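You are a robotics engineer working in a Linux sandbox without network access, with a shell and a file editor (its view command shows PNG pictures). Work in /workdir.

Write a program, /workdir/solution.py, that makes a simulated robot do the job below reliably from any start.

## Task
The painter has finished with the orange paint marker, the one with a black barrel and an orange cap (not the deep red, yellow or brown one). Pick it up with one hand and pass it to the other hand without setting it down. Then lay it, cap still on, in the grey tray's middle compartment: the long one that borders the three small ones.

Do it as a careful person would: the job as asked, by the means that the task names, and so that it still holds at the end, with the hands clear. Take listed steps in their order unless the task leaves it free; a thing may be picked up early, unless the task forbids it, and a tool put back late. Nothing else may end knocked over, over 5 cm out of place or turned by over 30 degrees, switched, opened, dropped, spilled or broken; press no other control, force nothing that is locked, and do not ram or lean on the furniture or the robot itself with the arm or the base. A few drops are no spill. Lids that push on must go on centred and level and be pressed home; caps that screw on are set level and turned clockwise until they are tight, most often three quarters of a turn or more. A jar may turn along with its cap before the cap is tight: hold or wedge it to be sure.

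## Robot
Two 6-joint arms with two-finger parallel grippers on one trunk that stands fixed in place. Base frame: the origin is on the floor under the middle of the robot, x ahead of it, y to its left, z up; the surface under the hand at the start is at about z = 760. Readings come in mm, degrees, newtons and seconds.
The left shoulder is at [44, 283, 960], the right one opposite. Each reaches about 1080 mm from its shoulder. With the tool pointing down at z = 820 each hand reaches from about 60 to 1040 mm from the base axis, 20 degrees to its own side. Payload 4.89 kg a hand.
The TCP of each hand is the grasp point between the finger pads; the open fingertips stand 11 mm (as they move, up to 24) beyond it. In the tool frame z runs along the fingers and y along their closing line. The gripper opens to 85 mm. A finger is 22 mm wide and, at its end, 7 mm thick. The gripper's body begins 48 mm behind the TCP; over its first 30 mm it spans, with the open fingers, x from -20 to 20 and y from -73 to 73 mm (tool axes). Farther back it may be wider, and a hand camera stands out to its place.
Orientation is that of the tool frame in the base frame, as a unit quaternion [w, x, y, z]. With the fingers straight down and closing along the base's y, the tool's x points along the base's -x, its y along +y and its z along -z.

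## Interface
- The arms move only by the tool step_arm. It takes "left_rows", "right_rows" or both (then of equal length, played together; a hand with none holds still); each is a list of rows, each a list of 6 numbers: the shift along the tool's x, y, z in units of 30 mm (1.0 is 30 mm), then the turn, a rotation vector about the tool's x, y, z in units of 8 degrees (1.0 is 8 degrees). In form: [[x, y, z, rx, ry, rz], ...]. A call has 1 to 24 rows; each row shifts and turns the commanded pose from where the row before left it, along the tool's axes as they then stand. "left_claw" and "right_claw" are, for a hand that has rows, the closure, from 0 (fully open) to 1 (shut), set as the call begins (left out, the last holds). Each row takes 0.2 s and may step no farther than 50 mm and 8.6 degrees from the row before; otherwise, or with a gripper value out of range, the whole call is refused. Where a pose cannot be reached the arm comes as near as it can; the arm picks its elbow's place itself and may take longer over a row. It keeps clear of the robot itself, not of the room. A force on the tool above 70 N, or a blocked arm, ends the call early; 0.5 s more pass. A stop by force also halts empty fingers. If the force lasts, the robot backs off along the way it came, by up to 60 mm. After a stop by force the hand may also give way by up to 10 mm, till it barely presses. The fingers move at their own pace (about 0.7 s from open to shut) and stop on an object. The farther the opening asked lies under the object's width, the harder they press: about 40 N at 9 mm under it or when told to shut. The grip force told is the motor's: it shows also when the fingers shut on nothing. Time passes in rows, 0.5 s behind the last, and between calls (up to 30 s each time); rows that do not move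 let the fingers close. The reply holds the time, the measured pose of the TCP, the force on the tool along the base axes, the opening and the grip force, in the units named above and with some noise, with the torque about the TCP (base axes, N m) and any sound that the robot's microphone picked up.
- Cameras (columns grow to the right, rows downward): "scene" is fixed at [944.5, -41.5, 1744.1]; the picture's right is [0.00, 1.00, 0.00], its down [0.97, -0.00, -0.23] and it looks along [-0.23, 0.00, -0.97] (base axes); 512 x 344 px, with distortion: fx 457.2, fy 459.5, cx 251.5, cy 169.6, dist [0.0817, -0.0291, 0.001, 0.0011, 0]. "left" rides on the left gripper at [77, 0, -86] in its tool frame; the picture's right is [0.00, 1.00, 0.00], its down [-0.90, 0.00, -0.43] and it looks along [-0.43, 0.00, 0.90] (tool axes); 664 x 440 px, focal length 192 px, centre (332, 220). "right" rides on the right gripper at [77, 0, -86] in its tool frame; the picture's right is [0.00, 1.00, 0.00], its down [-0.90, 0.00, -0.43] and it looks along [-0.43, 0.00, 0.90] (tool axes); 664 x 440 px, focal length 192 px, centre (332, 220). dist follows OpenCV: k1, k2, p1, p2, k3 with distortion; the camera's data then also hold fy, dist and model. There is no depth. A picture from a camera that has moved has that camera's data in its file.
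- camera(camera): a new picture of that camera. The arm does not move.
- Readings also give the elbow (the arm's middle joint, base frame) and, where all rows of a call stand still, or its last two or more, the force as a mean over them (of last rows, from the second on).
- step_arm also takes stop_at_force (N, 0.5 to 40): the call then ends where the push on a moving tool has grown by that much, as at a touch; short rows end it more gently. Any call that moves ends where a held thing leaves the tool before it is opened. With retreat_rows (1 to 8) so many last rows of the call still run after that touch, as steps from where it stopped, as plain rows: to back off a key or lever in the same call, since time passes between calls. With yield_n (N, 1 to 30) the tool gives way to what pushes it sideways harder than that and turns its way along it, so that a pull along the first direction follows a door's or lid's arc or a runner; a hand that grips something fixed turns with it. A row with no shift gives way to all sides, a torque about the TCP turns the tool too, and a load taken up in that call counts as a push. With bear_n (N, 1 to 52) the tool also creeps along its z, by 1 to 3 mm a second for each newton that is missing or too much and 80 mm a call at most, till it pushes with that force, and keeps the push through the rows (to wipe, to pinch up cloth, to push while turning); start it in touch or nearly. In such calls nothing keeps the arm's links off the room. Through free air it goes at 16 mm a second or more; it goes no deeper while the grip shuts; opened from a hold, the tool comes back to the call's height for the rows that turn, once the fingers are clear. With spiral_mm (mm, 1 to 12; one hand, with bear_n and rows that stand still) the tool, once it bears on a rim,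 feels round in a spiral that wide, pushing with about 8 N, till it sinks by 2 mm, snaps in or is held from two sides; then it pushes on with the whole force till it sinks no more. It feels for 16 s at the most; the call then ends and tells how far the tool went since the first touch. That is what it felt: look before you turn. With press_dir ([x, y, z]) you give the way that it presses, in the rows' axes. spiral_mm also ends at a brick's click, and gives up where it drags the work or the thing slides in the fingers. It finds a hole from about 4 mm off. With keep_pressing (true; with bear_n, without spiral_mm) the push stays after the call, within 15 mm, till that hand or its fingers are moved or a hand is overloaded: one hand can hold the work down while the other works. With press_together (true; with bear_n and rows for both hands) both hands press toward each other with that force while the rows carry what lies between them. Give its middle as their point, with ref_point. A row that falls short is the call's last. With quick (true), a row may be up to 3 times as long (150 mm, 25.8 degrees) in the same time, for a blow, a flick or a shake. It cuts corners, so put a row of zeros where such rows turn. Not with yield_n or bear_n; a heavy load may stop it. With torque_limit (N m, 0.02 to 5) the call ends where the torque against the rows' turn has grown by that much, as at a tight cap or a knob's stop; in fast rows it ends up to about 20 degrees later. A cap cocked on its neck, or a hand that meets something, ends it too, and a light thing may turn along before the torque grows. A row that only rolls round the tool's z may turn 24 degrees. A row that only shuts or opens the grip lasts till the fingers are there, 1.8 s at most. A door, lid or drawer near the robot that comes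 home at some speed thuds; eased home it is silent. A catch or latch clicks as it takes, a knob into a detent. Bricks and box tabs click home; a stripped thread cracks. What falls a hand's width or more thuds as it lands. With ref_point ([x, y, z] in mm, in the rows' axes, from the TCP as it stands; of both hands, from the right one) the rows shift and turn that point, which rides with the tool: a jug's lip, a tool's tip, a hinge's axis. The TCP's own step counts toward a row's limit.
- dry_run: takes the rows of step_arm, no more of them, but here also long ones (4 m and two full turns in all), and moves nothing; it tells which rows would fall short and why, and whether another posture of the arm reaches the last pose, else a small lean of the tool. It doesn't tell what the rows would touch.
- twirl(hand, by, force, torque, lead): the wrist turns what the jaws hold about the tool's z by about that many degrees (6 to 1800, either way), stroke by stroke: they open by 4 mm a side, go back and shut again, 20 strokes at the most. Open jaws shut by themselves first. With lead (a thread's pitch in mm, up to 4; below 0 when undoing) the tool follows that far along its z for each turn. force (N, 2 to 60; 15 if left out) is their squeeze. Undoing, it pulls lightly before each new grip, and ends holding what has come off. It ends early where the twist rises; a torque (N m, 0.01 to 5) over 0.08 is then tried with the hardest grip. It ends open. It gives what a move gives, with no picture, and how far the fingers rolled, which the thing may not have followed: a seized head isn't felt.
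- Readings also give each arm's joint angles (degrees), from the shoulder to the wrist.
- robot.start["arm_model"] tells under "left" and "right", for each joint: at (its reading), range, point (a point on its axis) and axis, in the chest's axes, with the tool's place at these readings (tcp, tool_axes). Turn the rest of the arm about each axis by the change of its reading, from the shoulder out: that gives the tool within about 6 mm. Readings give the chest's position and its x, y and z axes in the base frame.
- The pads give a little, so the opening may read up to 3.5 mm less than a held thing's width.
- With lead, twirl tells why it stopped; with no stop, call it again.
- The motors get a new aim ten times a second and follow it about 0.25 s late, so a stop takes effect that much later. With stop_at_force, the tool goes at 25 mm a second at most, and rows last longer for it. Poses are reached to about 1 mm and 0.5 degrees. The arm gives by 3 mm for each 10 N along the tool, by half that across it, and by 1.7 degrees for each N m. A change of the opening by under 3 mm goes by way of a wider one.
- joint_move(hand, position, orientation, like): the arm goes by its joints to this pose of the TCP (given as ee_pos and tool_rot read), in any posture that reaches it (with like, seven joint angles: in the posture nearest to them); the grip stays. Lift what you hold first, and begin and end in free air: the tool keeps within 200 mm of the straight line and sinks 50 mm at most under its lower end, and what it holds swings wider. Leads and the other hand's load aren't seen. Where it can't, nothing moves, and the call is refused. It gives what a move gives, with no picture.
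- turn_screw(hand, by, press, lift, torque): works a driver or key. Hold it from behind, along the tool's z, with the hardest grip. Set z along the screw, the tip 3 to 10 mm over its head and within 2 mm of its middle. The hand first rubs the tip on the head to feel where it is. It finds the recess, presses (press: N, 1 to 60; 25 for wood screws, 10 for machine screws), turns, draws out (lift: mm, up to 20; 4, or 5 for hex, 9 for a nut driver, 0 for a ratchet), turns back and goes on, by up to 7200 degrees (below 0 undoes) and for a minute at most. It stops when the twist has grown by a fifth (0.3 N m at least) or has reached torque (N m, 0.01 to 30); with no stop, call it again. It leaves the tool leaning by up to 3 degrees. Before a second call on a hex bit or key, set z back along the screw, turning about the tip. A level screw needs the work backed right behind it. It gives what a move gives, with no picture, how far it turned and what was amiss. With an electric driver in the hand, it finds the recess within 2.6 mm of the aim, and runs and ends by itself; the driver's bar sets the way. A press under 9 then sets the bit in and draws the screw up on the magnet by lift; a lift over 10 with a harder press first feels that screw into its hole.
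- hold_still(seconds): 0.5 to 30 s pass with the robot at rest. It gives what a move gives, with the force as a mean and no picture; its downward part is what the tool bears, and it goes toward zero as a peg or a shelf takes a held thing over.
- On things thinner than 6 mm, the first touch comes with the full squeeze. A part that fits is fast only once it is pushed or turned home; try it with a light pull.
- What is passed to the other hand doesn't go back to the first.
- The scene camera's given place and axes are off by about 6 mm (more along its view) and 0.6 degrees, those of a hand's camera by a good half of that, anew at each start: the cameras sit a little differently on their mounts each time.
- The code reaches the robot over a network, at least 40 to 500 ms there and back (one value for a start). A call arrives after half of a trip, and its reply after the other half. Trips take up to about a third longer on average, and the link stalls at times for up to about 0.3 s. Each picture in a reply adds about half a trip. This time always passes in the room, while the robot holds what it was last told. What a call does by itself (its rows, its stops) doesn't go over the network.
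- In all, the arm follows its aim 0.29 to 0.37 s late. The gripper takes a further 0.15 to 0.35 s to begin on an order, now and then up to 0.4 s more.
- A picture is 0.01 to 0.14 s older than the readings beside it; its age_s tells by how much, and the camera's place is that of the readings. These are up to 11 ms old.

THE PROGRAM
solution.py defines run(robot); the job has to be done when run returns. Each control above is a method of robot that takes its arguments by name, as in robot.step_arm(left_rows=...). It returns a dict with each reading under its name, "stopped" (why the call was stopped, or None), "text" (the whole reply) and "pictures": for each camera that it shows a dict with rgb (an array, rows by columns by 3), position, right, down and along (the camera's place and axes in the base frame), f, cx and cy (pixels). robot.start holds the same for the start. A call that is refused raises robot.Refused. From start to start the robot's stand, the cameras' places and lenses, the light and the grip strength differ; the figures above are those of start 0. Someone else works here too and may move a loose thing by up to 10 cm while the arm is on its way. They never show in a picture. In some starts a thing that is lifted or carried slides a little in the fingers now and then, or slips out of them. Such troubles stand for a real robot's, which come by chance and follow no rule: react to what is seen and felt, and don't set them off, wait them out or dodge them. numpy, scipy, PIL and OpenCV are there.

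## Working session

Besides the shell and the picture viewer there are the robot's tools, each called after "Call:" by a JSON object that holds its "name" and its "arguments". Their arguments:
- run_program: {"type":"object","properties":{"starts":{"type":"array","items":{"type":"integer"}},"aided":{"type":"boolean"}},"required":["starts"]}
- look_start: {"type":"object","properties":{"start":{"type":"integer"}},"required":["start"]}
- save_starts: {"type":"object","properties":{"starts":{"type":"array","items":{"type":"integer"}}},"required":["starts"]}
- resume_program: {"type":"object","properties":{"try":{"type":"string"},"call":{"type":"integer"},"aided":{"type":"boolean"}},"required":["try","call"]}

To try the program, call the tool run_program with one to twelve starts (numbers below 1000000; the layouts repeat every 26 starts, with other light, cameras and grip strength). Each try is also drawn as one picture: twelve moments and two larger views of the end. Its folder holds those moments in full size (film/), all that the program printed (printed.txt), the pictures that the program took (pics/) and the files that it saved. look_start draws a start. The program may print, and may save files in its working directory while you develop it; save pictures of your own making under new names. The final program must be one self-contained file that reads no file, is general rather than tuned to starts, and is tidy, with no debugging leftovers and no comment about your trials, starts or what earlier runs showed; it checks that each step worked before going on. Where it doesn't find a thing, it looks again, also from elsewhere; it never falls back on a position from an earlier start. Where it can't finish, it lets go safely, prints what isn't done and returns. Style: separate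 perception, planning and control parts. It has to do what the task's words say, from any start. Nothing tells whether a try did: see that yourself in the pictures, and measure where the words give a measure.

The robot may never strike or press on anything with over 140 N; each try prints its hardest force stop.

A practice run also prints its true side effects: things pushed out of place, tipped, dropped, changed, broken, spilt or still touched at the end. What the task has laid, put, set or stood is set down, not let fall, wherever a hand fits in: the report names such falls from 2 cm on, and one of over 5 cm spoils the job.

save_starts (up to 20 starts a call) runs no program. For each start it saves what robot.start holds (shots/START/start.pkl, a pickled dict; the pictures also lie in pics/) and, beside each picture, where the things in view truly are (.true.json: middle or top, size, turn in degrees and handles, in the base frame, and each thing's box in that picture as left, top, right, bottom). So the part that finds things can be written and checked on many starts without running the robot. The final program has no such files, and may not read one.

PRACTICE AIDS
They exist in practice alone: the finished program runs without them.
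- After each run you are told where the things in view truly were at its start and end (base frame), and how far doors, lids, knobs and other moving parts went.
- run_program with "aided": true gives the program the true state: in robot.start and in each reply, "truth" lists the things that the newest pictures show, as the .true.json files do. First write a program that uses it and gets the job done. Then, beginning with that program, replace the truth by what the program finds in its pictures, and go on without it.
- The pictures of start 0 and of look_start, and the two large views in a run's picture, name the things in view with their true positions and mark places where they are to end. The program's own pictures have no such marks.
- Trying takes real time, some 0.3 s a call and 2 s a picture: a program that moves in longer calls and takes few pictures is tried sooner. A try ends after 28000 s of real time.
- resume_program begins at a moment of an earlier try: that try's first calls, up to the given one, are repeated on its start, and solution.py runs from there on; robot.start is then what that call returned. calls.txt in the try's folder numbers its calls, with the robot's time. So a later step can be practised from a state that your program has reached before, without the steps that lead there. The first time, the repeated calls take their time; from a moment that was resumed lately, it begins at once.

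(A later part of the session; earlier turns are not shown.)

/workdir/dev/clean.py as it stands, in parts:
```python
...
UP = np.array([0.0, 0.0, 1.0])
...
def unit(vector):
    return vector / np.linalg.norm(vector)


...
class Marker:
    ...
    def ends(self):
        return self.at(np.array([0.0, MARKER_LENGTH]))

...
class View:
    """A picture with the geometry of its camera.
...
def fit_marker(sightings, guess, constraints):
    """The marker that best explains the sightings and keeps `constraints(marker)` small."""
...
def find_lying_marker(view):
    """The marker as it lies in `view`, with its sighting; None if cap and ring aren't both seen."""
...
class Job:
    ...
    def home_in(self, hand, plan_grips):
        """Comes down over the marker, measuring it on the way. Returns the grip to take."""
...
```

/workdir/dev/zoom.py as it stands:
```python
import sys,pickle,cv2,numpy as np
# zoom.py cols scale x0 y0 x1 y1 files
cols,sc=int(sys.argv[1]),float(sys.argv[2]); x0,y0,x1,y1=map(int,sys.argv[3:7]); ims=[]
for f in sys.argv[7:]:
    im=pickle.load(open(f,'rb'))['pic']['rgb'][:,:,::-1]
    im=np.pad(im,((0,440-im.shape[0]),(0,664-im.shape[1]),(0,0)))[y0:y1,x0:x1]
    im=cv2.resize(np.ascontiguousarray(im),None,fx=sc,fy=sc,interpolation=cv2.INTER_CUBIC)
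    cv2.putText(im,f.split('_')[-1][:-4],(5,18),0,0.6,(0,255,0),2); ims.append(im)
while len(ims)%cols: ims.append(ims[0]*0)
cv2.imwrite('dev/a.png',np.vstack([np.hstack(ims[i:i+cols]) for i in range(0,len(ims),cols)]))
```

Call:
{"name": "run_program", "arguments": {"starts": [21,22,23,24,25,26,27,28,29,30,31,32], "aided": true}}

```text
start 21: the program ran to its end; ended at 122 s after 78 calls; force stops 0; side effects: none; picture: runs/015_start21/film.png
truly, at the start (base frame, mm): orange paint marker middle [798.0, 106.0, 767.0], turned -123.0 degrees; tray top [860.0, -144.0, 764.0], turned 0.0 degrees; drawing pencil middle [520.0, -200.0, 764.0], turned -90.0 degrees; eraser middle [650.0, -170.0, 766.0], turned -164.0 degrees; title card middle [625.0, -275.0, 762.0]; ruler middle [450.0, -200.0, 761.0], turned -90.0 degrees; daisy sketch card middle [640.0, -85.0, 762.0]; paper test strip middle [712.0, 119.0, 761.0]; pink marker cap middle [728.0, 261.0, 768.0], turned 147.0 degrees; ink pad middle [660.0, -425.0, 768.0], turned -90.0 degrees; pink paint marker middle [756.0, 211.0, 766.0], turned -110.0 degrees; white paint marker middle [708.0, 349.0, 768.0], turned -155.0 degrees; plum paint marker middle [694.0, 362.0, 767.0], turned -125.0 degrees; stained backing sheet middle [726.0, 330.0, 760.0]; yellow paint marker middle [793.0, 156.0, 767.0], turned -123.0 degrees; marker tray middle [860.0, -160.0, 777.0], turned 0.0 degrees
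truly, at the end (base frame, mm): orange paint marker middle [841.0, -146.0, 771.0], turned 90.0 degrees; tray top [860.0, -145.0, 764.0], turned 0.0 degrees; drawing pencil middle [520.0, -200.0, 764.0], turned -90.0 degrees; title card middle [625.0, -275.0, 762.0]; ruler middle [450.0, -200.0, 761.0], turned -90.0 degrees; ink pad middle [660.0, -425.0, 768.0], turned -90.0 degrees; plum paint marker middle [694.0, 362.0, 767.0], turned -125.0 degrees; white paint marker middle [708.0, 349.0, 768.0], turned -155.0 degrees; eraser middle [650.0, -170.0, 766.0], turned -164.0 degrees; plum marker cap middle [713.0, 407.0, 769.0], turned -126.0 degrees; stained backing sheet middle [726.0, 330.0, 760.0]; pink marker cap middle [728.0, 261.0, 768.0], turned 147.0 degrees; white marker cap middle [725.0, 394.0, 769.0], turned -155.0 degrees; flower painting middle [768.0, 334.0, 762.0]; dark blue marker cap middle [742.0, 478.0, 767.0], turned -37.0 degrees; pink paint marker middle [756.0, 211.0, 766.0], turned -110.0 degrees
truly, parts that move: desk lamp switch slides from 0 (shut) to 2 (open) mm: -0 at the start, -0 to -0 on the way, -0 at the end
start 21 mode lift 0
Trying again, as the marker slipped out of the left hand.
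Done: the orange marker lies in the tray's middle compartment.
calls 75 pics 21 cpu 5 clock 122.3

start 22: the program ran to its end; ended at 121 s after 79 calls; force stops 0; side effects: none; picture: runs/015_start22/film.png
truly, at the start (base frame, mm): orange paint marker middle [848.0, 156.0, 767.0], turned -123.0 degrees; tray top [910.0, -94.0, 764.0], turned 0.0 degrees; drawing pencil middle [570.0, -150.0, 764.0], turned -90.0 degrees; ruler middle [500.0, -150.0, 761.0], turned -90.0 degrees; title card middle [675.0, -225.0, 762.0]; eraser middle [700.0, -120.0, 766.0], turned -164.0 degrees; paper test strip middle [762.0, 169.0, 761.0]; pink marker cap middle [778.0, 311.0, 768.0], turned 147.0 degrees; daisy sketch card middle [690.0, -35.0, 762.0]; pink paint marker middle [806.0, 261.0, 766.0], turned -110.0 degrees; white paint marker middle [758.0, 399.0, 768.0], turned -155.0 degrees; plum paint marker middle [744.0, 412.0, 767.0], turned -125.0 degrees; stained backing sheet middle [776.0, 380.0, 760.0]; yellow paint marker middle [843.0, 206.0, 767.0], turned -123.0 degrees; ink pad middle [710.0, -375.0, 768.0], turned -90.0 degrees; yellow marker cap middle [870.0, 246.0, 767.0], turned -123.0 degrees
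truly, at the end (base frame, mm): orange paint marker middle [890.0, -91.0, 771.0], turned -90.0 degrees; tray top [910.0, -94.0, 764.0], turned 0.0 degrees; ruler middle [500.0, -150.0, 761.0], turned -90.0 degrees; ink pad middle [710.0, -375.0, 768.0], turned -90.0 degrees; drawing pencil middle [570.0, -150.0, 764.0], turned -90.0 degrees; title card middle [675.0, -225.0, 762.0]; plum paint marker middle [744.0, 412.0, 767.0], turned -125.0 degrees; white paint marker middle [758.0, 399.0, 768.0], turned -155.0 degrees; pink marker cap middle [778.0, 311.0, 768.0], turned 147.0 degrees; stained backing sheet middle [776.0, 380.0, 760.0]; plum marker cap middle [763.0, 457.0, 769.0], turned -126.0 degrees; eraser middle [700.0, -120.0, 766.0], turned -164.0 degrees; white marker cap middle [775.0, 444.0, 769.0], turned -155.0 degrees; paper test strip middle [761.0, 171.0, 761.0]; pink paint marker middle [806.0, 261.0, 766.0], turned -110.0 degrees; flower painting middle [818.0, 384.0, 762.0]
truly, parts that move: desk lamp switch slides from 0 (shut) to 2 (open) mm: -0 at the start, -0 to -0 on the way, -0 at the end
start 22 mode carry 0.25
Trying again, as the marker slipped out of the left hand.
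Done: the orange marker lies in the tray's middle compartment.
calls 76 pics 21 cpu 5 clock 120.6

start 23: the program ran to its end; ended at 163 s after 87 calls; force stops 0; side effects: none; picture: runs/015_start23/film.png
truly, at the start (base frame, mm): orange paint marker middle [898.0, 106.0, 767.0], turned -123.0 degrees; tray top [960.0, -144.0, 764.0], turned 0.0 degrees; title card middle [725.0, -275.0, 762.0]; ink pad middle [760.0, -425.0, 768.0], turned -90.0 degrees; plum paint marker middle [794.0, 363.0, 767.0], turned -125.0 degrees; white paint marker middle [808.0, 349.0, 768.0], turned -155.0 degrees; pink marker cap middle [828.0, 261.0, 768.0], turned 147.0 degrees; drawing pencil middle [620.0, -200.0, 764.0], turned -90.0 degrees; stained backing sheet middle [826.0, 330.0, 760.0]; plum marker cap middle [813.0, 407.0, 769.0], turned -126.0 degrees; white marker cap middle [825.0, 394.0, 769.0], turned -155.0 degrees; eraser middle [750.0, -170.0, 766.0], turned -164.0 degrees; ruler middle [550.0, -200.0, 761.0], turned -90.0 degrees; pink paint marker middle [856.0, 211.0, 766.0], turned -110.0 degrees; flower painting middle [868.0, 334.0, 762.0]; wooden stamp middle [885.0, -465.0, 791.0], turned -10.0 degrees
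truly, at the end (base frame, mm): orange paint marker middle [941.0, -147.0, 771.0], turned -88.0 degrees; tray top [960.0, -146.0, 764.0], turned 0.0 degrees; ruler middle [550.0, -200.0, 761.0], turned -90.0 degrees; drawing pencil middle [620.0, -200.0, 764.0], turned -90.0 degrees; title card middle [725.0, -275.0, 762.0]; ink pad middle [760.0, -425.0, 768.0], turned -90.0 degrees; plum paint marker middle [794.0, 363.0, 767.0], turned -125.0 degrees; eraser middle [750.0, -170.0, 766.0], turned -164.0 degrees; white paint marker middle [808.0, 349.0, 768.0], turned -155.0 degrees; plum marker cap middle [813.0, 407.0, 769.0], turned -126.0 degrees; stained backing sheet middle [826.0, 330.0, 760.0]; pink marker cap middle [828.0, 261.0, 768.0], turned 147.0 degrees; white marker cap middle [825.0, 394.0, 769.0], turned -155.0 degrees; daisy sketch card middle [740.0, -85.0, 762.0]; flower painting middle [868.0, 334.0, 762.0]; dark blue marker cap middle [842.0, 478.0, 767.0], turned -37.0 degrees
truly, parts that move: desk lamp switch slides from 0 (shut) to 2 (open) mm: -0 at the start, -0 to -0 on the way, -0 at the end
start 23 mode offer 0
Trying again, as the marker slipped out of the left hand.
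Done: the orange marker lies in the tray's middle compartment.
calls 84 pics 23 cpu 5 clock 163.1

start 24: the program ran to its end; ended at 135 s after 83 calls; force stops 0; side effects: none; picture: runs/015_start24/film.png
truly, at the start (base frame, mm): orange paint marker middle [848.0, 106.0, 767.0], turned -123.0 degrees; tray top [910.0, -144.0, 764.0], turned 0.0 degrees; drawing pencil middle [570.0, -200.0, 764.0], turned -90.0 degrees; ruler middle [500.0, -200.0, 761.0], turned -90.0 degrees; title card middle [675.0, -275.0, 762.0]; eraser middle [700.0, -170.0, 766.0], turned -164.0 degrees; ink pad middle [710.0, -425.0, 768.0], turned -90.0 degrees; daisy sketch card middle [690.0, -85.0, 762.0]; pink marker cap middle [778.0, 261.0, 768.0], turned 147.0 degrees; plum paint marker middle [744.0, 362.0, 767.0], turned -125.0 degrees; white paint marker middle [758.0, 349.0, 768.0], turned -155.0 degrees; paper test strip middle [762.0, 119.0, 761.0]; stained backing sheet middle [776.0, 330.0, 760.0]; pink paint marker middle [806.0, 211.0, 766.0], turned -110.0 degrees; plum marker cap middle [763.0, 407.0, 769.0], turned -126.0 degrees; white marker cap middle [775.0, 394.0, 769.0], turned -155.0 degrees
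truly, at the end (base frame, mm): orange paint marker middle [893.0, -146.0, 771.0], turned -89.0 degrees; tray top [910.0, -144.0, 764.0], turned 0.0 degrees; ruler middle [500.0, -200.0, 761.0], turned -90.0 degrees; drawing pencil middle [570.0, -200.0, 764.0], turned -90.0 degrees; title card middle [675.0, -275.0, 762.0]; ink pad middle [710.0, -425.0, 768.0], turned -90.0 degrees; plum paint marker middle [744.0, 362.0, 767.0], turned -125.0 degrees; white paint marker middle [758.0, 349.0, 768.0], turned -155.0 degrees; eraser middle [700.0, -170.0, 766.0], turned -164.0 degrees; plum marker cap middle [763.0, 407.0, 769.0], turned -126.0 degrees; stained backing sheet middle [776.0, 330.0, 760.0]; pink marker cap middle [778.0, 261.0, 768.0], turned 147.0 degrees; white marker cap middle [775.0, 394.0, 769.0], turned -155.0 degrees; daisy sketch card middle [691.0, -86.0, 762.0]; flower painting middle [818.0, 334.0, 762.0]; dark blue marker cap middle [792.0, 478.0, 767.0], turned -37.0 degrees
truly, parts that move: desk lamp switch slides from 0 (shut) to 2 (open) mm: -0 at the start, -0 to -0 on the way, -0 at the end
start 24 mode carry2 0.55
Trying again, as the marker slipped out of the right hand.
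Done: the orange marker lies in the tray's middle compartment.
calls 80 pics 23 cpu 5 clock 134.8

start 25: the program ran to its end; ended at 125 s after 84 calls; force stops 0; side effects: none; picture: runs/015_start25/film.png
truly, at the start (base frame, mm): orange paint marker middle [898.0, 156.0, 767.0], turned -123.0 degrees; tray top [960.0, -94.0, 764.0], turned 0.0 degrees; ruler middle [550.0, -150.0, 761.0], turned -90.0 degrees; drawing pencil middle [620.0, -150.0, 764.0], turned -90.0 degrees; title card middle [725.0, -225.0, 762.0]; pink marker cap middle [828.0, 311.0, 768.0], turned 147.0 degrees; paper test strip middle [812.0, 169.0, 761.0]; pink paint marker middle [856.0, 261.0, 766.0], turned -110.0 degrees; white paint marker middle [808.0, 399.0, 768.0], turned -155.0 degrees; plum paint marker middle [794.0, 412.0, 767.0], turned -125.0 degrees; eraser middle [750.0, -120.0, 766.0], turned -164.0 degrees; stained backing sheet middle [826.0, 380.0, 760.0]; yellow paint marker middle [893.0, 206.0, 767.0], turned -123.0 degrees; daisy sketch card middle [740.0, -35.0, 762.0]; flower painting middle [868.0, 384.0, 762.0]; ink pad middle [760.0, -375.0, 768.0], turned -90.0 degrees
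truly, at the end (base frame, mm): orange paint marker middle [941.0, -92.0, 771.0], turned 90.0 degrees; tray top [960.0, -94.0, 764.0], turned 0.0 degrees; ruler middle [550.0, -150.0, 761.0], turned -90.0 degrees; drawing pencil middle [620.0, -150.0, 764.0], turned -90.0 degrees; ink pad middle [760.0, -375.0, 768.0], turned -90.0 degrees; title card middle [725.0, -225.0, 762.0]; plum paint marker middle [794.0, 412.0, 767.0], turned -125.0 degrees; white paint marker middle [808.0, 399.0, 768.0], turned -155.0 degrees; pink marker cap middle [828.0, 311.0, 768.0], turned 147.0 degrees; eraser middle [750.0, -120.0, 766.0], turned -164.0 degrees; stained backing sheet middle [826.0, 380.0, 760.0]; plum marker cap middle [813.0, 457.0, 769.0], turned -126.0 degrees; white marker cap middle [825.0, 444.0, 769.0], turned -155.0 degrees; paper test strip middle [812.0, 169.0, 761.0]; pink paint marker middle [856.0, 261.0, 766.0], turned -110.0 degrees; flower painting middle [868.0, 384.0, 762.0]
truly, parts that move: desk lamp switch slides from 0 (shut) to 2 (open) mm: -0 at the start, -0 to -0 on the way, -0 at the end
start 25 mode carry2 0.85
Trying again, as the marker slipped out of the right hand.
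Trying again, as the right arm was stopped in row 3 (right hand): the held thing left the tool; the commanded pose is now the measured one.
Done: the orange marker lies in the tray's middle compartment.
calls 81 pics 23 cpu 5 clock 125.3

start 26: the program ran to its end; ended at 224 s after 191 calls; force stops 0; side effects: none; picture: runs/015_start26/film.png
truly, at the start (base frame, mm): orange paint marker middle [898.0, 156.0, 767.0], turned -123.0 degrees; tray top [960.0, -94.0, 764.0], turned 0.0 degrees; ruler middle [550.0, -150.0, 761.0], turned -90.0 degrees; drawing pencil middle [620.0, -150.0, 764.0], turned -90.0 degrees; title card middle [725.0, -225.0, 762.0]; pink marker cap middle [828.0, 311.0, 768.0], turned 147.0 degrees; white paint marker middle [808.0, 399.0, 768.0], turned -155.0 degrees; plum paint marker middle [794.0, 412.0, 767.0], turned -125.0 degrees; eraser middle [750.0, -120.0, 766.0], turned -164.0 degrees; pink paint marker middle [856.0, 261.0, 766.0], turned -110.0 degrees; paper test strip middle [812.0, 169.0, 761.0]; stained backing sheet middle [826.0, 380.0, 760.0]; daisy sketch card middle [740.0, -35.0, 762.0]; white marker cap middle [825.0, 444.0, 769.0], turned -155.0 degrees; flower painting middle [868.0, 384.0, 762.0]; yellow paint marker middle [893.0, 206.0, 767.0], turned -123.0 degrees
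truly, at the end (base frame, mm): orange paint marker middle [951.0, -23.0, 771.0], turned 86.0 degrees; tray top [965.0, -84.0, 764.0], turned -3.0 degrees; ruler middle [550.0, -150.0, 761.0], turned -90.0 degrees; drawing pencil middle [620.0, -150.0, 764.0], turned -90.0 degrees; ink pad middle [760.0, -375.0, 768.0], turned -90.0 degrees; title card middle [725.0, -225.0, 762.0]; plum paint marker middle [794.0, 412.0, 767.0], turned -125.0 degrees; white paint marker middle [808.0, 399.0, 768.0], turned -155.0 degrees; pink marker cap middle [828.0, 311.0, 768.0], turned 147.0 degrees; eraser middle [750.0, -120.0, 766.0], turned -164.0 degrees; stained backing sheet middle [826.0, 380.0, 760.0]; plum marker cap middle [813.0, 457.0, 769.0], turned -126.0 degrees; white marker cap middle [825.0, 444.0, 769.0], turned -155.0 degrees; paper test strip middle [812.0, 169.0, 761.0]; pink paint marker middle [856.0, 261.0, 766.0], turned -110.0 degrees; flower painting middle [868.0, 384.0, 762.0]
truly, parts that move: desk lamp switch slides from 0 (shut) to 2 (open) mm: -0 at the start, -0 to -0 on the way, -0 at the end
start 26 mode tray_lay (0, 50, 0)
Trying again, as something is in the fingers' way.
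Trying again, as something is in the fingers' way.
Trying again, as something is in the fingers' way.
Trying again, as something is in the fingers' way.
Trying again, as something is in the fingers' way.
Trying again, as something is in the fingers' way.
Trying again, as something is in the fingers' way.
Trying again, as something is in the fingers' way.
Trying again, as something is in the fingers' way.
Trying again, as something is in the fingers' way.
Trying again, as something is in the fingers' way.
Stopped, as 12 attempts failed. Not done: lay it in the tray, take the hands away.
calls 191 pics 50 cpu 13 clock 223.6

start 27: the program ran to its end; ended at 127 s after 77 calls; force stops 0; side effects: none; picture: runs/015_start27/film.png
truly, at the start (base frame, mm): orange paint marker middle [798.0, 106.0, 767.0], turned -123.0 degrees; tray top [860.0, -144.0, 764.0], turned 0.0 degrees; drawing pencil middle [520.0, -200.0, 764.0], turned -90.0 degrees; ruler middle [450.0, -200.0, 761.0], turned -90.0 degrees; eraser middle [650.0, -170.0, 766.0], turned -164.0 degrees; title card middle [625.0, -275.0, 762.0]; daisy sketch card middle [640.0, -85.0, 762.0]; pink marker cap middle [728.0, 261.0, 768.0], turned 147.0 degrees; paper test strip middle [712.0, 119.0, 761.0]; pink paint marker middle [756.0, 211.0, 766.0], turned -110.0 degrees; white paint marker middle [708.0, 349.0, 768.0], turned -155.0 degrees; plum paint marker middle [694.0, 362.0, 767.0], turned -125.0 degrees; ink pad middle [660.0, -425.0, 768.0], turned -90.0 degrees; stained backing sheet middle [726.0, 330.0, 760.0]; yellow paint marker middle [793.0, 156.0, 767.0], turned -123.0 degrees; flower painting middle [768.0, 334.0, 762.0]
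truly, at the end (base frame, mm): orange paint marker middle [841.0, -147.0, 771.0], turned -90.0 degrees; tray top [860.0, -145.0, 764.0], turned 0.0 degrees; drawing pencil middle [520.0, -200.0, 764.0], turned -90.0 degrees; title card middle [625.0, -275.0, 762.0]; ruler middle [450.0, -200.0, 761.0], turned -90.0 degrees; ink pad middle [660.0, -425.0, 768.0], turned -90.0 degrees; plum paint marker middle [694.0, 362.0, 767.0], turned -125.0 degrees; white paint marker middle [708.0, 349.0, 768.0], turned -155.0 degrees; eraser middle [650.0, -170.0, 766.0], turned -164.0 degrees; plum marker cap middle [713.0, 407.0, 769.0], turned -126.0 degrees; stained backing sheet middle [726.0, 330.0, 760.0]; pink marker cap middle [728.0, 261.0, 768.0], turned 147.0 degrees; white marker cap middle [725.0, 394.0, 769.0], turned -155.0 degrees; flower painting middle [768.0, 334.0, 762.0]; dark blue marker cap middle [742.0, 478.0, 767.0], turned -37.0 degrees; pink paint marker middle [756.0, 211.0, 766.0], turned -110.0 degrees
truly, parts that move: desk lamp switch slides from 0 (shut) to 2 (open) mm: -0 at the start, -0 to -0 on the way, -0 at the end
start 27 mode tray_lay (0, -50, 0)
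Trying again, as the hand met something above the compartment's floor.
Trying again, as the hand met something above the compartment's floor.
Done: the orange marker lies in the tray's middle compartment.
calls 77 pics 23 cpu 9 clock 126.5

start 28: the program ran to its end; ended at 102 s after 62 calls; force stops 0; side effects: none; picture: runs/015_start28/film.png
truly, at the start (base frame, mm): orange paint marker middle [848.0, 156.0, 767.0], turned -123.0 degrees; tray top [910.0, -94.0, 764.0], turned 0.0 degrees; white paint marker middle [758.0, 399.0, 768.0], turned -155.0 degrees; plum paint marker middle [744.0, 412.0, 767.0], turned -125.0 degrees; pink marker cap middle [778.0, 311.0, 768.0], turned 147.0 degrees; stained backing sheet middle [776.0, 380.0, 760.0]; white marker cap middle [775.0, 444.0, 769.0], turned -155.0 degrees; plum marker cap middle [763.0, 457.0, 769.0], turned -126.0 degrees; flower painting middle [818.0, 384.0, 762.0]; pink paint marker middle [806.0, 261.0, 766.0], turned -110.0 degrees; yellow marker cap middle [870.0, 246.0, 767.0], turned -123.0 degrees; dark blue paint marker middle [831.0, 499.0, 767.0], turned -37.0 degrees; paper test strip middle [762.0, 169.0, 761.0]; dark blue marker cap middle [792.0, 528.0, 767.0], turned -37.0 degrees; yellow paint marker middle [843.0, 206.0, 767.0], turned -123.0 degrees; red paint marker middle [875.0, 225.0, 767.0], turned -126.0 degrees
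truly, at the end (base frame, mm): orange paint marker middle [892.0, -93.0, 771.0], turned -88.0 degrees; tray top [910.0, -94.0, 764.0], turned 0.0 degrees; ruler middle [500.0, -150.0, 761.0], turned -90.0 degrees; ink pad middle [710.0, -375.0, 768.0], turned -90.0 degrees; drawing pencil middle [570.0, -150.0, 764.0], turned -90.0 degrees; title card middle [675.0, -225.0, 762.0]; plum paint marker middle [744.0, 412.0, 767.0], turned -125.0 degrees; white paint marker middle [758.0, 399.0, 768.0], turned -155.0 degrees; pink marker cap middle [778.0, 311.0, 768.0], turned 147.0 degrees; stained backing sheet middle [776.0, 380.0, 760.0]; eraser middle [700.0, -120.0, 766.0], turned -164.0 degrees; plum marker cap middle [763.0, 457.0, 769.0], turned -126.0 degrees; white marker cap middle [775.0, 444.0, 769.0], turned -155.0 degrees; paper test strip middle [762.0, 169.0, 761.0]; pink paint marker middle [806.0, 261.0, 766.0], turned -110.0 degrees; flower painting middle [818.0, 384.0, 762.0]
truly, parts that move: desk lamp switch slides from 0 (shut) to 2 (open) mm: -0 at the start, -0 to -0 on the way, -0 at the end
start 28 mode marker_home (-60, 70, 30)
Trying again, as the marker isn't where it was seen.
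Done: the orange marker lies in the tray's middle compartment.
calls 62 pics 18 cpu 4 clock 102.0

start 29: the program ran to its end; ended at 112 s after 67 calls; force stops 0; side effects: none; picture: runs/015_start29/film.png
truly, at the start (base frame, mm): orange paint marker middle [898.0, 106.0, 767.0], turned -123.0 degrees; tray top [960.0, -144.0, 764.0], turned 0.0 degrees; title card middle [725.0, -275.0, 762.0]; drawing pencil middle [620.0, -200.0, 764.0], turned -90.0 degrees; eraser middle [750.0, -170.0, 766.0], turned -164.0 degrees; ruler middle [550.0, -200.0, 761.0], turned -90.0 degrees; ink pad middle [760.0, -425.0, 768.0], turned -90.0 degrees; daisy sketch card middle [740.0, -85.0, 762.0]; paper test strip middle [812.0, 119.0, 761.0]; pink marker cap middle [828.0, 261.0, 768.0], turned 147.0 degrees; plum paint marker middle [794.0, 362.0, 767.0], turned -125.0 degrees; white paint marker middle [808.0, 349.0, 768.0], turned -155.0 degrees; pink paint marker middle [856.0, 211.0, 766.0], turned -110.0 degrees; stained backing sheet middle [826.0, 330.0, 760.0]; wooden stamp middle [885.0, -465.0, 791.0], turned -10.0 degrees; yellow paint marker middle [893.0, 156.0, 767.0], turned -123.0 degrees
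truly, at the end (base frame, mm): orange paint marker middle [944.0, -144.0, 771.0], turned -89.0 degrees; tray top [960.0, -145.0, 764.0], turned 0.0 degrees; ruler middle [550.0, -200.0, 761.0], turned -90.0 degrees; drawing pencil middle [620.0, -200.0, 764.0], turned -90.0 degrees; title card middle [725.0, -275.0, 762.0]; ink pad middle [760.0, -425.0, 768.0], turned -90.0 degrees; plum paint marker middle [794.0, 362.0, 767.0], turned -125.0 degrees; eraser middle [750.0, -170.0, 766.0], turned -164.0 degrees; white paint marker middle [808.0, 349.0, 768.0], turned -155.0 degrees; plum marker cap middle [813.0, 407.0, 769.0], turned -126.0 degrees; stained backing sheet middle [826.0, 330.0, 760.0]; pink marker cap middle [828.0, 261.0, 768.0], turned 147.0 degrees; white marker cap middle [825.0, 394.0, 769.0], turned -155.0 degrees; daisy sketch card middle [740.0, -85.0, 762.0]; dark blue marker cap middle [842.0, 478.0, 767.0], turned -37.0 degrees; flower painting middle [868.0, 334.0, 762.0]
truly, parts that move: desk lamp switch slides from 0 (shut) to 2 (open) mm: -0 at the start, -0 to -0 on the way, -0 at the end
start 29 mode tray_align (-50, -80, 15)
Done: the orange marker lies in the tray's middle compartment.
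calls 67 pics 21 cpu 9 clock 111.8

start 30: the program ran to its end; ended at 123 s after 65 calls; force stops 0; side effects: none; picture: runs/015_start30/film.png
truly, at the start (base frame, mm): orange paint marker middle [848.0, 106.0, 767.0], turned -123.0 degrees; tray top [910.0, -144.0, 764.0], turned 0.0 degrees; title card middle [675.0, -275.0, 762.0]; ink pad middle [710.0, -425.0, 768.0], turned -90.0 degrees; eraser middle [700.0, -170.0, 766.0], turned -164.0 degrees; pink marker cap middle [778.0, 261.0, 768.0], turned 147.0 degrees; drawing pencil middle [570.0, -200.0, 764.0], turned -90.0 degrees; wooden stamp middle [835.0, -465.0, 791.0], turned -10.0 degrees; paper test strip middle [762.0, 119.0, 761.0]; pink paint marker middle [806.0, 211.0, 766.0], turned -110.0 degrees; plum paint marker middle [744.0, 362.0, 767.0], turned -125.0 degrees; white paint marker middle [758.0, 349.0, 768.0], turned -155.0 degrees; stained backing sheet middle [776.0, 330.0, 760.0]; ruler middle [500.0, -200.0, 761.0], turned -90.0 degrees; yellow paint marker middle [843.0, 156.0, 767.0], turned -123.0 degrees; flower painting middle [818.0, 334.0, 762.0]
truly, at the end (base frame, mm): orange paint marker middle [894.0, -143.0, 771.0], turned -90.0 degrees; tray top [910.0, -144.0, 764.0], turned 0.0 degrees; ruler middle [500.0, -200.0, 761.0], turned -90.0 degrees; drawing pencil middle [570.0, -200.0, 764.0], turned -90.0 degrees; title card middle [675.0, -275.0, 762.0]; ink pad middle [710.0, -425.0, 768.0], turned -90.0 degrees; plum paint marker middle [744.0, 362.0, 767.0], turned -125.0 degrees; white paint marker middle [758.0, 349.0, 768.0], turned -155.0 degrees; eraser middle [700.0, -170.0, 766.0], turned -164.0 degrees; plum marker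 cap middle [763.0, 407.0, 769.0], turned -126.0 degrees; stained backing sheet middle [776.0, 330.0, 760.0]; pink marker cap middle [778.0, 261.0, 768.0], turned 147.0 degrees; white marker cap middle [775.0, 394.0, 769.0], turned -155.0 degrees; daisy sketch card middle [690.0, -85.0, 762.0]; flower painting middle [818.0, 334.0, 762.0]; dark blue marker cap middle [792.0, 478.0, 767.0], turned -37.0 degrees
truly, parts that move: desk lamp switch slides from 0 (shut) to 2 (open) mm: -0 at the start, -0 to -0 on the way, -0 at the end
start 30 mode blind 0
Done: the orange marker lies in the tray's middle compartment.
calls 65 pics 19 cpu 5 clock 123.1

start 31: the program ran to its end; ended at 128 s after 72 calls; force stops 0; side effects: none; picture: runs/015_start31/film.png
truly, at the start (base frame, mm): orange paint marker middle [898.0, 156.0, 767.0], turned -123.0 degrees; tray top [960.0, -94.0, 764.0], turned 0.0 degrees; ink pad middle [760.0, -375.0, 768.0], turned -90.0 degrees; title card middle [725.0, -225.0, 762.0]; drawing pencil middle [620.0, -150.0, 764.0], turned -90.0 degrees; ruler middle [550.0, -150.0, 761.0], turned -90.0 degrees; eraser middle [750.0, -120.0, 766.0], turned -164.0 degrees; wooden stamp middle [885.0, -415.0, 791.0], turned -10.0 degrees; daisy sketch card middle [740.0, -35.0, 762.0]; marker tray middle [960.0, -110.0, 777.0], turned 0.0 degrees; paper test strip middle [812.0, 169.0, 761.0]; pink marker cap middle [828.0, 311.0, 768.0], turned 147.0 degrees
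truly, at the end (base frame, mm): orange paint marker middle [943.0, -93.0, 771.0], turned -90.0 degrees; tray top [960.0, -95.0, 764.0], turned 0.0 degrees; ruler middle [550.0, -150.0, 761.0], turned -90.0 degrees; drawing pencil middle [620.0, -150.0, 764.0], turned -90.0 degrees; ink pad middle [760.0, -375.0, 768.0], turned -90.0 degrees; title card middle [725.0, -225.0, 762.0]; plum paint marker middle [794.0, 412.0, 767.0], turned -125.0 degrees; white paint marker middle [808.0, 399.0, 768.0], turned -155.0 degrees; pink marker cap middle [828.0, 311.0, 768.0], turned 147.0 degrees; eraser middle [750.0, -120.0, 766.0], turned -164.0 degrees; stained backing sheet middle [826.0, 380.0, 760.0]; plum marker cap middle [813.0, 457.0, 769.0], turned -126.0 degrees; white marker cap middle [825.0, 444.0, 769.0], turned -155.0 degrees; paper test strip middle [812.0, 169.0, 761.0]; pink paint marker middle [856.0, 261.0, 766.0], turned -110.0 degrees; flower painting middle [868.0, 384.0, 762.0]
truly, parts that move: desk lamp switch slides from 0 (shut) to 2 (open) mm: -0 at the start, -0 to -0 on the way, -0 at the end
start 31 mode marker_grasp (-50, 30, 0)
Trying again, as the marker isn't between the fingers.
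Trying again, as the marker isn't where it was seen.
Done: the orange marker lies in the tray's middle compartment.
calls 72 pics 21 cpu 5 clock 127.7

start 32: the program ran to its end; ended at 94 s after 57 calls; force stops 0; side effects: none; picture: runs/015_start32/film.png
truly, at the start (base frame, mm): orange paint marker middle [798.0, 106.0, 767.0], turned -123.0 degrees; tray top [860.0, -144.0, 764.0], turned 0.0 degrees; pink marker cap middle [728.0, 261.0, 768.0], turned 147.0 degrees; white paint marker middle [708.0, 349.0, 768.0], turned -155.0 degrees; pink paint marker middle [756.0, 211.0, 766.0], turned -110.0 degrees; plum paint marker middle [694.0, 362.0, 767.0], turned -125.0 degrees; stained backing sheet middle [726.0, 330.0, 760.0]; flower painting middle [768.0, 334.0, 762.0]; paper test strip middle [712.0, 119.0, 761.0]; white marker cap middle [725.0, 394.0, 769.0], turned -155.0 degrees; yellow paint marker middle [793.0, 156.0, 767.0], turned -123.0 degrees; plum marker cap middle [713.0, 407.0, 769.0], turned -126.0 degrees; yellow marker cap middle [820.0, 196.0, 767.0], turned -123.0 degrees; title card middle [625.0, -275.0, 762.0]; red paint marker middle [825.0, 175.0, 767.0], turned -126.0 degrees; ink pad middle [660.0, -425.0, 768.0], turned -90.0 degrees
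truly, at the end (base frame, mm): orange paint marker middle [798.0, -132.0, 787.0], turned 63.0 degrees; tray top [860.0, -144.0, 764.0], turned 0.0 degrees; drawing pencil middle [520.0, -200.0, 764.0], turned -90.0 degrees; title card middle [625.0, -275.0, 762.0]; ruler middle [450.0, -200.0, 761.0], turned -90.0 degrees; ink pad middle [660.0, -425.0, 768.0], turned -90.0 degrees; plum paint marker middle [694.0, 362.0, 767.0], turned -125.0 degrees; white paint marker middle [708.0, 349.0, 768.0], turned -155.0 degrees; eraser middle [650.0, -170.0, 766.0], turned -164.0 degrees; plum marker cap middle [713.0, 407.0, 769.0], turned -126.0 degrees; stained backing sheet middle [726.0, 330.0, 760.0]; pink marker cap middle [728.0, 261.0, 768.0], turned 147.0 degrees; white marker cap middle [725.0, 394.0, 769.0], turned -155.0 degrees; flower painting middle [768.0, 334.0, 762.0]; dark blue marker cap middle [742.0, 478.0, 767.0], turned -37.0 degrees; pink paint marker middle [756.0, 211.0, 766.0], turned -110.0 degrees
start 32 mode carry2 0.95
Trying again, as the marker slipped out of the right hand.
Done: the orange marker lies in the tray's middle compartment.
calls 54 pics 16 cpu 4 clock 94.1
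```

```bash
cd /workdir && tail -22 runs/015_start32/log.txt | cut -c1-230; sed -n '/< lay/,$p' runs/015_start26/log.txt | head -75 | cut -c1-200; python dev/zoom.py 3 1.6 202 20 462 280 runs/015_start32/p16.pkl runs/015_start26/p{17,19,20,23,26}.pkl
```

```text
  #41 step_arm right n1 t63.1 [531.8, 57.4, 841.8] w 12.1 34.1 F [0.0, 0.4, -0.3] j7 -66  
  #42 step_arm right n6 t65.1 [549.9, 69.3, 824.2] w 12.1 34.1 F [-0.5, -0.4, 0.9] j7 -66  
  #43 step_arm right n1 t66.5 [549.7, 69.4, 824.1] w 12.1 15.0 F [-1.4, -0.6, -0.7] j7 -66  
  #44 step_arm right n1 t68.4 [549.4, 69.4, 823.9] w 12.1 12.7 F [-2.8, -0.1, -1.9] j7 -66  
  #45 step_arm right n1 t70.1 [549.2, 69.2, 823.7] w 12.1 12.4 F [-3.5, -0.4, 0.2] j7 -66  
  #46 step_arm right n1 t71.5 [549.2, 69.4, 823.9] w 12.1 12.4 F [-4.2, 0.0, 0.6] j7 -66  
< take_hold  G(s68.3 -1 l25.0 d9.1)
  #47 step_arm left n1 t74.0 [572.6, 129.7, 828.1] w 33.6 11.9 F [1.1, -0.6, 0.0] j7 -81  
  #48 step_arm left n20 t78.8 [500.2, 330.0, 930.3] w 33.6 11.9 F [0.3, -0.7, -0.2] j7 -6  
  #49 cam right p15 TRUE tail [560.  144.5 816.3] h-90 sl-1 right G(s69.2 -1 l23.9 d8.6) tray [860.0, -160.0, 777.0] 0.0
> measure_grip right 
< measure_grip True G(s66.1 -1 l28.0 d6.0)
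  #50 step_arm right n22 t88.0 [778.3, -145.2, 831.7] w 33.6 0.0 F [0.5, 0.2, 0.7] j7 12 stopped: INJECTED drop 
  #51 hold_still right n0 t89.1 [778.3, -145.2, 831.7] w 33.6 0.0 F [-0.3, -0.2, 0.6] j7 12  
> lies_in_place right
  #52 step_arm right n4 t90.7 [760.5, -161.9, 909.3] w 33.6 0.0 F [-0.4, 0.2, -0.6] j7 10  
  #53 cam right p16 TRUE tail [ 856.8 -132.   769.1] h180 sl17 tray [860.0, -160.0, 777.0] 0.0
> update_tray 
    refine_tray 0.65 [ 860.2 -161.9  793.5] -0.5
< update_tray True [ 860.2 -161.9  793.5] -0.5
< lies_in_place True tail [ 878.1 -134.6  758.4] h176 sl8
  #54 step_arm right n9 t94.1 [499.7, -329.2, 929.2] w 33.6 0.0 F [0.2, -0.2, 0.3] j7 -6  
< lay 
> lies_in_place right
  #57 step_arm right n5 t93.0 [861.4, -62.6, 909.2] w 33.9 18.2 F [-0.5, -0.4, 0.0] j7 16  
      MOVED #57 [('orange paint marker', [942.0, -45.0, 801.0], [945.0, -23.0, 771.0]), ('marker tray', [958.0, -107.0, 795.0], [959.0, -101.0, 777.0]), ('orange marker cap', [894.0, -45.0, 802.0], [8
  #58 cam right p17 TRUE tail [1006.5  -24.3  769.7] h179 sl1 tray [959.0, -101.0, 777.0] -2.0
> update_tray 
    refine_tray 0.51 [962.3 -70.6 793.5] 177.5
    refine_tray 0.76 [ 959.6 -103.   793.5] -2.25
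< update_tray True [ 959.6 -103.   793.5] -2.25
< lies_in_place False tail [1016.9  -26.4  764. ] h178 sl-0
> lies_in_place right
  #59 step_arm right n2 t95.7 [860.2, -100.0, 909.4] w 33.9 18.2 F [-0.4, -0.8, 0.3] j7 16  
  #60 cam right p18 TRUE tail [1006.5  -24.3  769.7] h179 sl1 tray [959.0, -101.0, 777.0] -2.0
> update_tray 
    refine_tray 0.72 [ 959.1 -104.4  793.5] -2.5
< update_tray True [ 959.1 -104.4  793.5] -2.5
< lies_in_place False tail [1018.2  -25.5  762.2] h177 sl-0
> home_in right 
  #61 dry right hand would fall short: row 1 (row 1: joint 3 at its end (1 is at the shoulder); short by 7.0 mm and 1.0 degrees; another posture of the arm reac
  #62 dry right hand would fall short: row 1, 2 (row 1: joint 3 at its end (1 is at the shoulder); short by 18.0 mm and 2.0 degrees; no clear posture reaches th
  #63 dry every row is in reach
  #64 step_arm right n4 t98.5 [904.1, -20.0, 878.8] w 33.9 85.1 F [1.1, -0.1, -0.4] j7 21  
  #65 cam right p19 TRUE tail [1006.5  -24.3  769.7] h179 sl1 tray [959.0, -101.0, 777.0] -2.0
  #66 step_arm right n3 t100.7 [897.5, -22.7, 830.0] w 33.9 27.2 F [0.5, 0.0, 0.0] j7 21  
  #67 cam right p20 TRUE tail [1006.5  -24.3  769.7] h179 sl1 tray [959.0, -101.0, 777.0] -2.0
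< home_in  tail [1012.  -29.  768.] h178 sl-0
> grasp right G(s110.0 -1 l12.0 d6.0)
  #68 step_arm right n2 t102.4 [899.0, -23.5, 820.1] w 33.9 28.3 F [-4.3, 2.2, 12.4] j7 20  
  #69 step_arm right n9 t103.6 [899.5, -23.8, 820.4] w 33.9 27.7 F [-0.7, -0.8, 1.6] j7 20 stopped in row 3 (right hand): the force on the tool changed by as much as was asked; the commanded pose now 
  #70 step_arm right n1 t104.6 [898.8, -25.0, 820.4] w 33.9 27.7 F [0.2, -0.9, 1.3] j7 20  
<!  grasp Setback("something is in the fingers' way")
> lies_in_place right
  #71 step_arm right n5 t107.2 [861.4, -99.9, 908.9] w 33.9 27.7 F [0.6, -0.5, 0.0] j7 16  
  #72 cam right p21 TRUE tail [1006.4  -26.6  769.7] h178 sl1 tray [960.0, -101.0, 777.0] -2.0
> update_tray 
    refine_tray 0.72 [ 959.6 -104.9  793.5] -2.5
< update_tray True [ 959.6 -104.9  793.5] -2.5
< lies_in_place False tail [1016.9  -26.8  763.6] h177 sl-0
> home_in right 
  #73 dry right hand would fall short: row 1 (row 1: joint 3 at its end (1 is at the shoulder); short by 7.0 mm and 1.0 degrees; another posture of the arm reac
  #74 dry right hand would fall short: row 1, 2 (row 1: joint 3 at its end (1 is at the shoulder); short by 17.0 mm and 2.0 degrees; no clear posture reaches th
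  #75 dry every row is in reach
  #76 step_arm right n3 t111.3 [902.4, -18.6, 880.0] w 33.9 85.4 F [-0.6, -0.2, 0.4] j7 21  
  #77 cam right p22 TRUE tail [1006.4  -26.6  769.7] h178 sl1 tray [960.0, -101.0, 777.0] -2.0
  #78 step_arm right n3 t113.5 [899.9, -24.9, 828.6] w 33.9 27.6 F [0.4, 0.3, 0.3] j7 20  
  #79 cam right p23 TRUE tail [1006.4  -26.6  769.7] h178 sl1 tray [960.0, -101.0, 777.0] -2.0
< home_in  tail [1013.6  -29.6  767.2] h178 sl-0
> grasp right G(s110.0 -1 l12.0 d6.0)
  #80 step_arm right n2 t114.9 [900.1, -23.3, 819.8] w 33.9 28.8 F [-2.5, 1.7, 15.0] j7 20  
  #81 step_arm right n9 t116.1 [900.0, -24.5, 820.4] w 33.9 27.5 F [0.4, -1.3, 2.7] j7 20 stopped in row 3 (right hand): the force on the tool changed by as much as was asked; the commanded pose now l
  #82 step_arm right n1 t117.0 [900.0, -24.6, 820.5] w 33.9 27.5 F [0.5, 0.2, 0.9] j7 20  
<!  grasp Setback("something is in the fingers' way")
> lies_in_place right
  #83 step_arm right n5 t119.0 [859.4, -99.4, 909.1] w 33.9 27.5 F [0.8, -0.6, 0.1] j7 16  
  #84 cam right p24 TRUE tail [1007.4  -26.5  769.7] h178 sl1 tray [960.0, -101.0, 777.0] -2.0
> update_tray 
    refine_tray 0.76 [ 960.6 -105.   793.5] -2.5
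< update_tray True [ 960.6 -105.   793.5] -2.5
< lies_in_place False tail [1018.3  -26.4  763.3] h177 sl-0
> home_in right 
  #85 dry right hand would fall short: row 1, 2 (row 1: joint 3 at its end (1 is at the shoulder); short by 7.0 mm and 1.0 degrees; another posture of the arm r
  #86 dry right hand would fall short: row 1, 2 (row 1: joint 3 at its end (1 is at the shoulder); short by 19.0 mm and 2.0 degrees; no clear posture reaches th
  #87 dry every row is in reach
  #88 step_arm right n3 t122.1 [904.1, -18.9, 881.1] w 33.9 85.2 F [0.3, -0.5, -0.7] j7 21  
  #89 cam right p25 TRUE tail [1007.4  -26.5  769.7] h178 sl1 tray [960.0, -101.0, 777.0] -2.0
  #90 step_arm right n3 t124.4 [899.1, -25.5, 829.1] w 33.9 28.4 F [0.0, -0.8, 0.1] j7 20  
  #91 cam right p26 TRUE tail [1007.4  -26.5  769.7] h178 sl1 tray [960.0, -101.0, 777.0] -2.0
< home_in  tail [1013.9  -29.7  767.1] h178 sl-0
> grasp right G(s110.0 -1 l12.0 d6.0)
  #92 step_arm right n2 t125.8 [900.1, -23.8, 819.8] w 33.9 29.1 F [-1.9, 1.4, 14.1] j7 20  
  #93 step_arm right n9 t126.9 [900.5, -25.3, 820.1] w 33.9 28.4 F [-0.2, -0.9, 2.6] j7 20 stopped in row 2 (right hand): the force on the tool changed by as much as was asked; the commanded pose now 
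  #94 step_arm right n1 t127.9 [899.4, -25.3, 820.2] w 33.9 28.4 F [-0.6, 0.7, -0.1] j7 20  
<!  grasp Setback("something is in the fingers' way")
> lies_in_place right
  #95 step_arm right n5 t130.5 [858.5, -100.4, 908.6] w 33.9 28.4 F [0.2, 0.6, 0.7] j7 16  
```

View /workdir/dev/a.png

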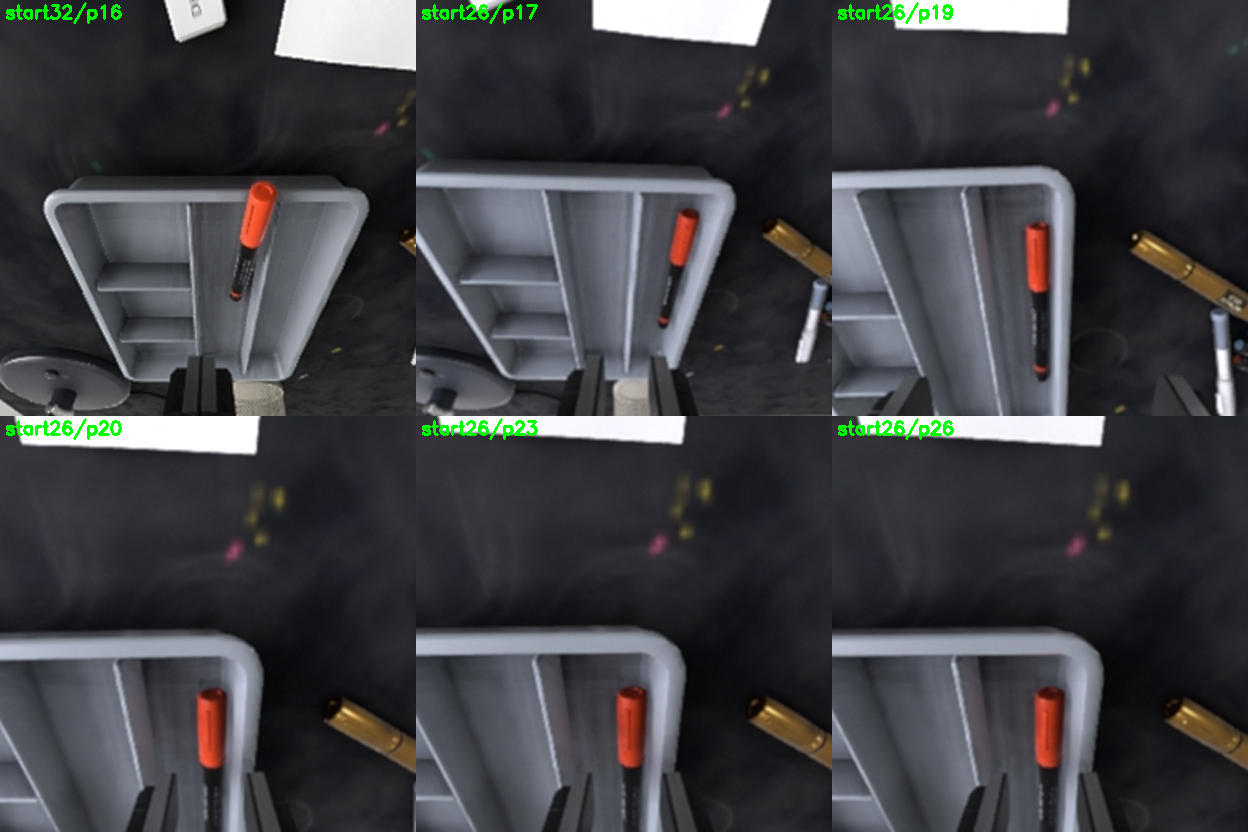

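```bash
cd /workdir && grep -h "marker tray" runs/013_*/log.txt runs/015_*/log.txt | grep -o "('marker tray'[^)]*)" | awk -F'[][]' '{print $2" -> "$4}' | awk '{print $3,$7}' | sort | uniq -c; cat > dev/t_free.py <<'E'
import pickle,sys,glob,re,numpy as np
sys.path.insert(0,'dev')
from clean import *
np.set_printoptions(suppress=True,precision=1,linewidth=200)
def load(f):
    d=pickle.load(open(f,'rb')); T=d['truth']
    b, c = np.array(T['orange paint marker']['centre']), np.array(T['orange marker cap']['centre']); a=unit(c-b)
    return View(d['pic'],True,d['mount']),Marker(b-61.5*a,a)
for d in sorted(glob.glob('runs/013_*')+glob.glob('runs/015_*')):
    L=open(d+'/log.txt').read()
    for blk in re.findall(r'> home_in.*?< home_in',L,re.S)[:3]:
        ps=[int(x) for x in re.findall(r'cam (?:left|right) p(\d+)',blk)][-2:]
        V=[load(d+'/p%02d.pkl'%p) for p in ps]; t=V[-1][1]
        F=[find_lying_marker(v) for v,_ in V]
        S=[f[1] for f in F]
        fl=fit_marker(S,F[-1][0],lies_on_table); fr=fit_marker(S,F[-1][0],lambda m:np.zeros(0))
        side=np.cross(UP,t.axis)
        e=lambda m:np.r_[(m.ends-t.ends)[:,2],(m.ends-t.ends)@side,(m.ends-t.ends)[0]@t.axis]
        print(d[5:],ps,t.ends[:,2],'flat',e(fl),'free',e(fr))
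E
python dev/t_free.py
```

```text
      4 777.0 777.0
      1 777.0 795.0
      1 795.0 777.0
013_start1 [10, 11] [767. 767.] flat [ 1.4  1.8 -1.  -0.2 -0.8] free [ 2.2  2.3 -1.  -0.2 -1.2]
013_start11 [10, 11] [767. 767.] flat [ 2.2  2.8 -1.  -0.3 -1. ] free [ 4.6  3.8 -1.  -0.3 -2.2]
013_start12 [10, 11] [767. 767.] flat [ 2.4  2.5 -1.2 -1.2 -2.4] free [ 7.   4.3 -1.1 -1.2 -4.8]
013_start13 [10, 11] [767. 767.] flat [ 1.5  2.1 -0.6 -0.2 -0. ] free [ 2.4  2.7 -0.6 -0.2 -0.5]
013_start14 [10, 11] [767. 767.] flat [ 1.5  2.1 -1.7 -0.8 -1.3] free [ 2.6  2.6 -1.6 -0.8 -1.9]
013_start15 [10, 11] [767. 767.] flat [ 2.1  2.8 -0.6 -0.2 -0.4] free [ 3.3  3.4 -0.6 -0.2 -1. ]
013_start16 [10, 11] [767. 767.] flat [ 2.1  2.6 -2.  -1.8 -0.8] free [ 3.9  3.4 -1.9 -1.8 -1.6]
013_start17 [10, 11] [767. 767.] flat [ 1.2  2.2 -1.6 -0.8 -0.4] free [-0.3  2.  -1.6 -0.8  0.2]
013_start18 [10, 11] [767. 767.] flat [ 1.4  1.9 -0.3 -0.1 -0.6] free [ 2.8  2.6 -0.3 -0.1 -1.4]
013_start19 [10, 11] [767. 767.] flat [ 1.3  1.8 -1.5 -1.2 -1.1] free [ 1.6  2.1 -1.5 -1.2 -1.2]
013_start2 [10, 11] [767. 767.] flat [ 2.   2.6 -0.3  0.5 -1.1] free [ 2.3  3.  -0.3  0.5 -1.4]
013_start20 [10, 11] [767. 767.] flat [ 1.5  2.8 -1.1 -0.8 -0.5] free [-1.1  2.3 -1.1 -0.8  0.6]
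015_start21 [10, 11] [767. 767.] flat [ 1.6  2.2 -1.5 -0.2 -0.6] free [ 2.3  2.8 -1.5 -0.2 -1. ]
015_start21 [14, 15] [767. 767.] flat [ 2.   2.7 -2.1  0.7 -1.2] free [ 3.3  3.4 -2.1  0.7 -1.9]
015_start22 [10, 11] [767. 767.] flat [ 2.   3.  -1.  -0.9 -0.4] free [ 2.   3.3 -1.  -0.9 -0.5]
015_start22 [14, 15] [767. 767.] flat [ 1.7  2.3 -0.1 -1.8 -0.3] free [ 3.2  3.1 -0.1 -1.8 -1.1]
015_start23 [10, 11] [767. 767.] flat [ 1.9  2.5 -2.  -1.6 -1.1] free [ 5.3  3.9 -2.  -1.6 -2.8]
015_start23 [16, 17] [765.7 768.4] flat [ 2.9  0.8  0.2  0.1 -0.1] free [ 3.3  1.2  0.2  0.1 -0.3]
015_start24 [10, 11] [767. 767.] flat [ 0.5  1.8 -0.8 -0.   0.4] free [-1.7  1.4 -0.9 -0.   1.3]
015_start24 [18, 19] [766.7 769.4] flat [ 0.1 -2.9  1.3 -0.4 -3.1] free [ 0.2 -3.6  1.3 -0.4 -3.2]
015_start25 [10, 11] [767. 767.] flat [ 3.1  3.4  0.5  0.6 -1.6] free [11.9  7.   0.7  0.7 -6.1]
015_start25 [18, 19] [800.4 767.9] flat [ 0.6  0.2 -0.4 -1.1 -0.5] free [ 1.7 -2.2 -0.3 -1.2 -0.7]
015_start26 [10, 11] [767. 767.] flat [ 1.1  1.7 -1.2 -1.2 -0.4] free [ 0.7  1.8 -1.2 -1.2 -0.3]
015_start26 [19, 20] [769.7 772.4] flat [-1.7 -4.8  4.6  1.7 -5.6] free [-1.6 -5.   4.6  1.6 -5.6]
015_start26 [22, 23] [769.7 772.4] flat [-2.5 -5.8  2.7  2.7 -7.3] free [-2.5 -7.   2.7  2.7 -7.8]
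015_start27 [10, 11] [767. 767.] flat [ 1.2  1.5 -0.5 -0.7 -0.1] free [ 3.9  2.6 -0.5 -0.7 -1.6]
015_start28 [11, 12] [767. 767.] flat [ 1.7  2.1 -0.9 -0.3 -0.4] free [ 4.2  3.1 -0.9 -0.3 -1.7]
015_start29 [10, 11] [767. 767.] flat [ 2.3  2.9 -0.9 -1.2 -1.5] free [ 3.3  3.5 -0.9 -1.2 -2.1]
015_start30 [12, 13] [767. 767.] flat [ 1.8  2.2 -1.3 -1.3 -0.4] free [ 3.3  2.9 -1.3 -1.3 -1.1]
015_start31 [10, 11] [767. 767.] flat [ 1.1  2.1 -1.1 -0.9  0.4] free [-0.4  1.9 -1.1 -0.9  0.9]
015_start31 [14, 15] [767. 767.] flat [ 2.2  2.8 -1.3 -0.6 -0.2] free [ 4.1  3.7 -1.4 -0.7 -1.1]
015_start32 [10, 11] [767. 767.] flat [ 1.8  2.1 -0.5  0.  -0.6] free [ 5.2  3.5 -0.5 -0.  -2.3]
```

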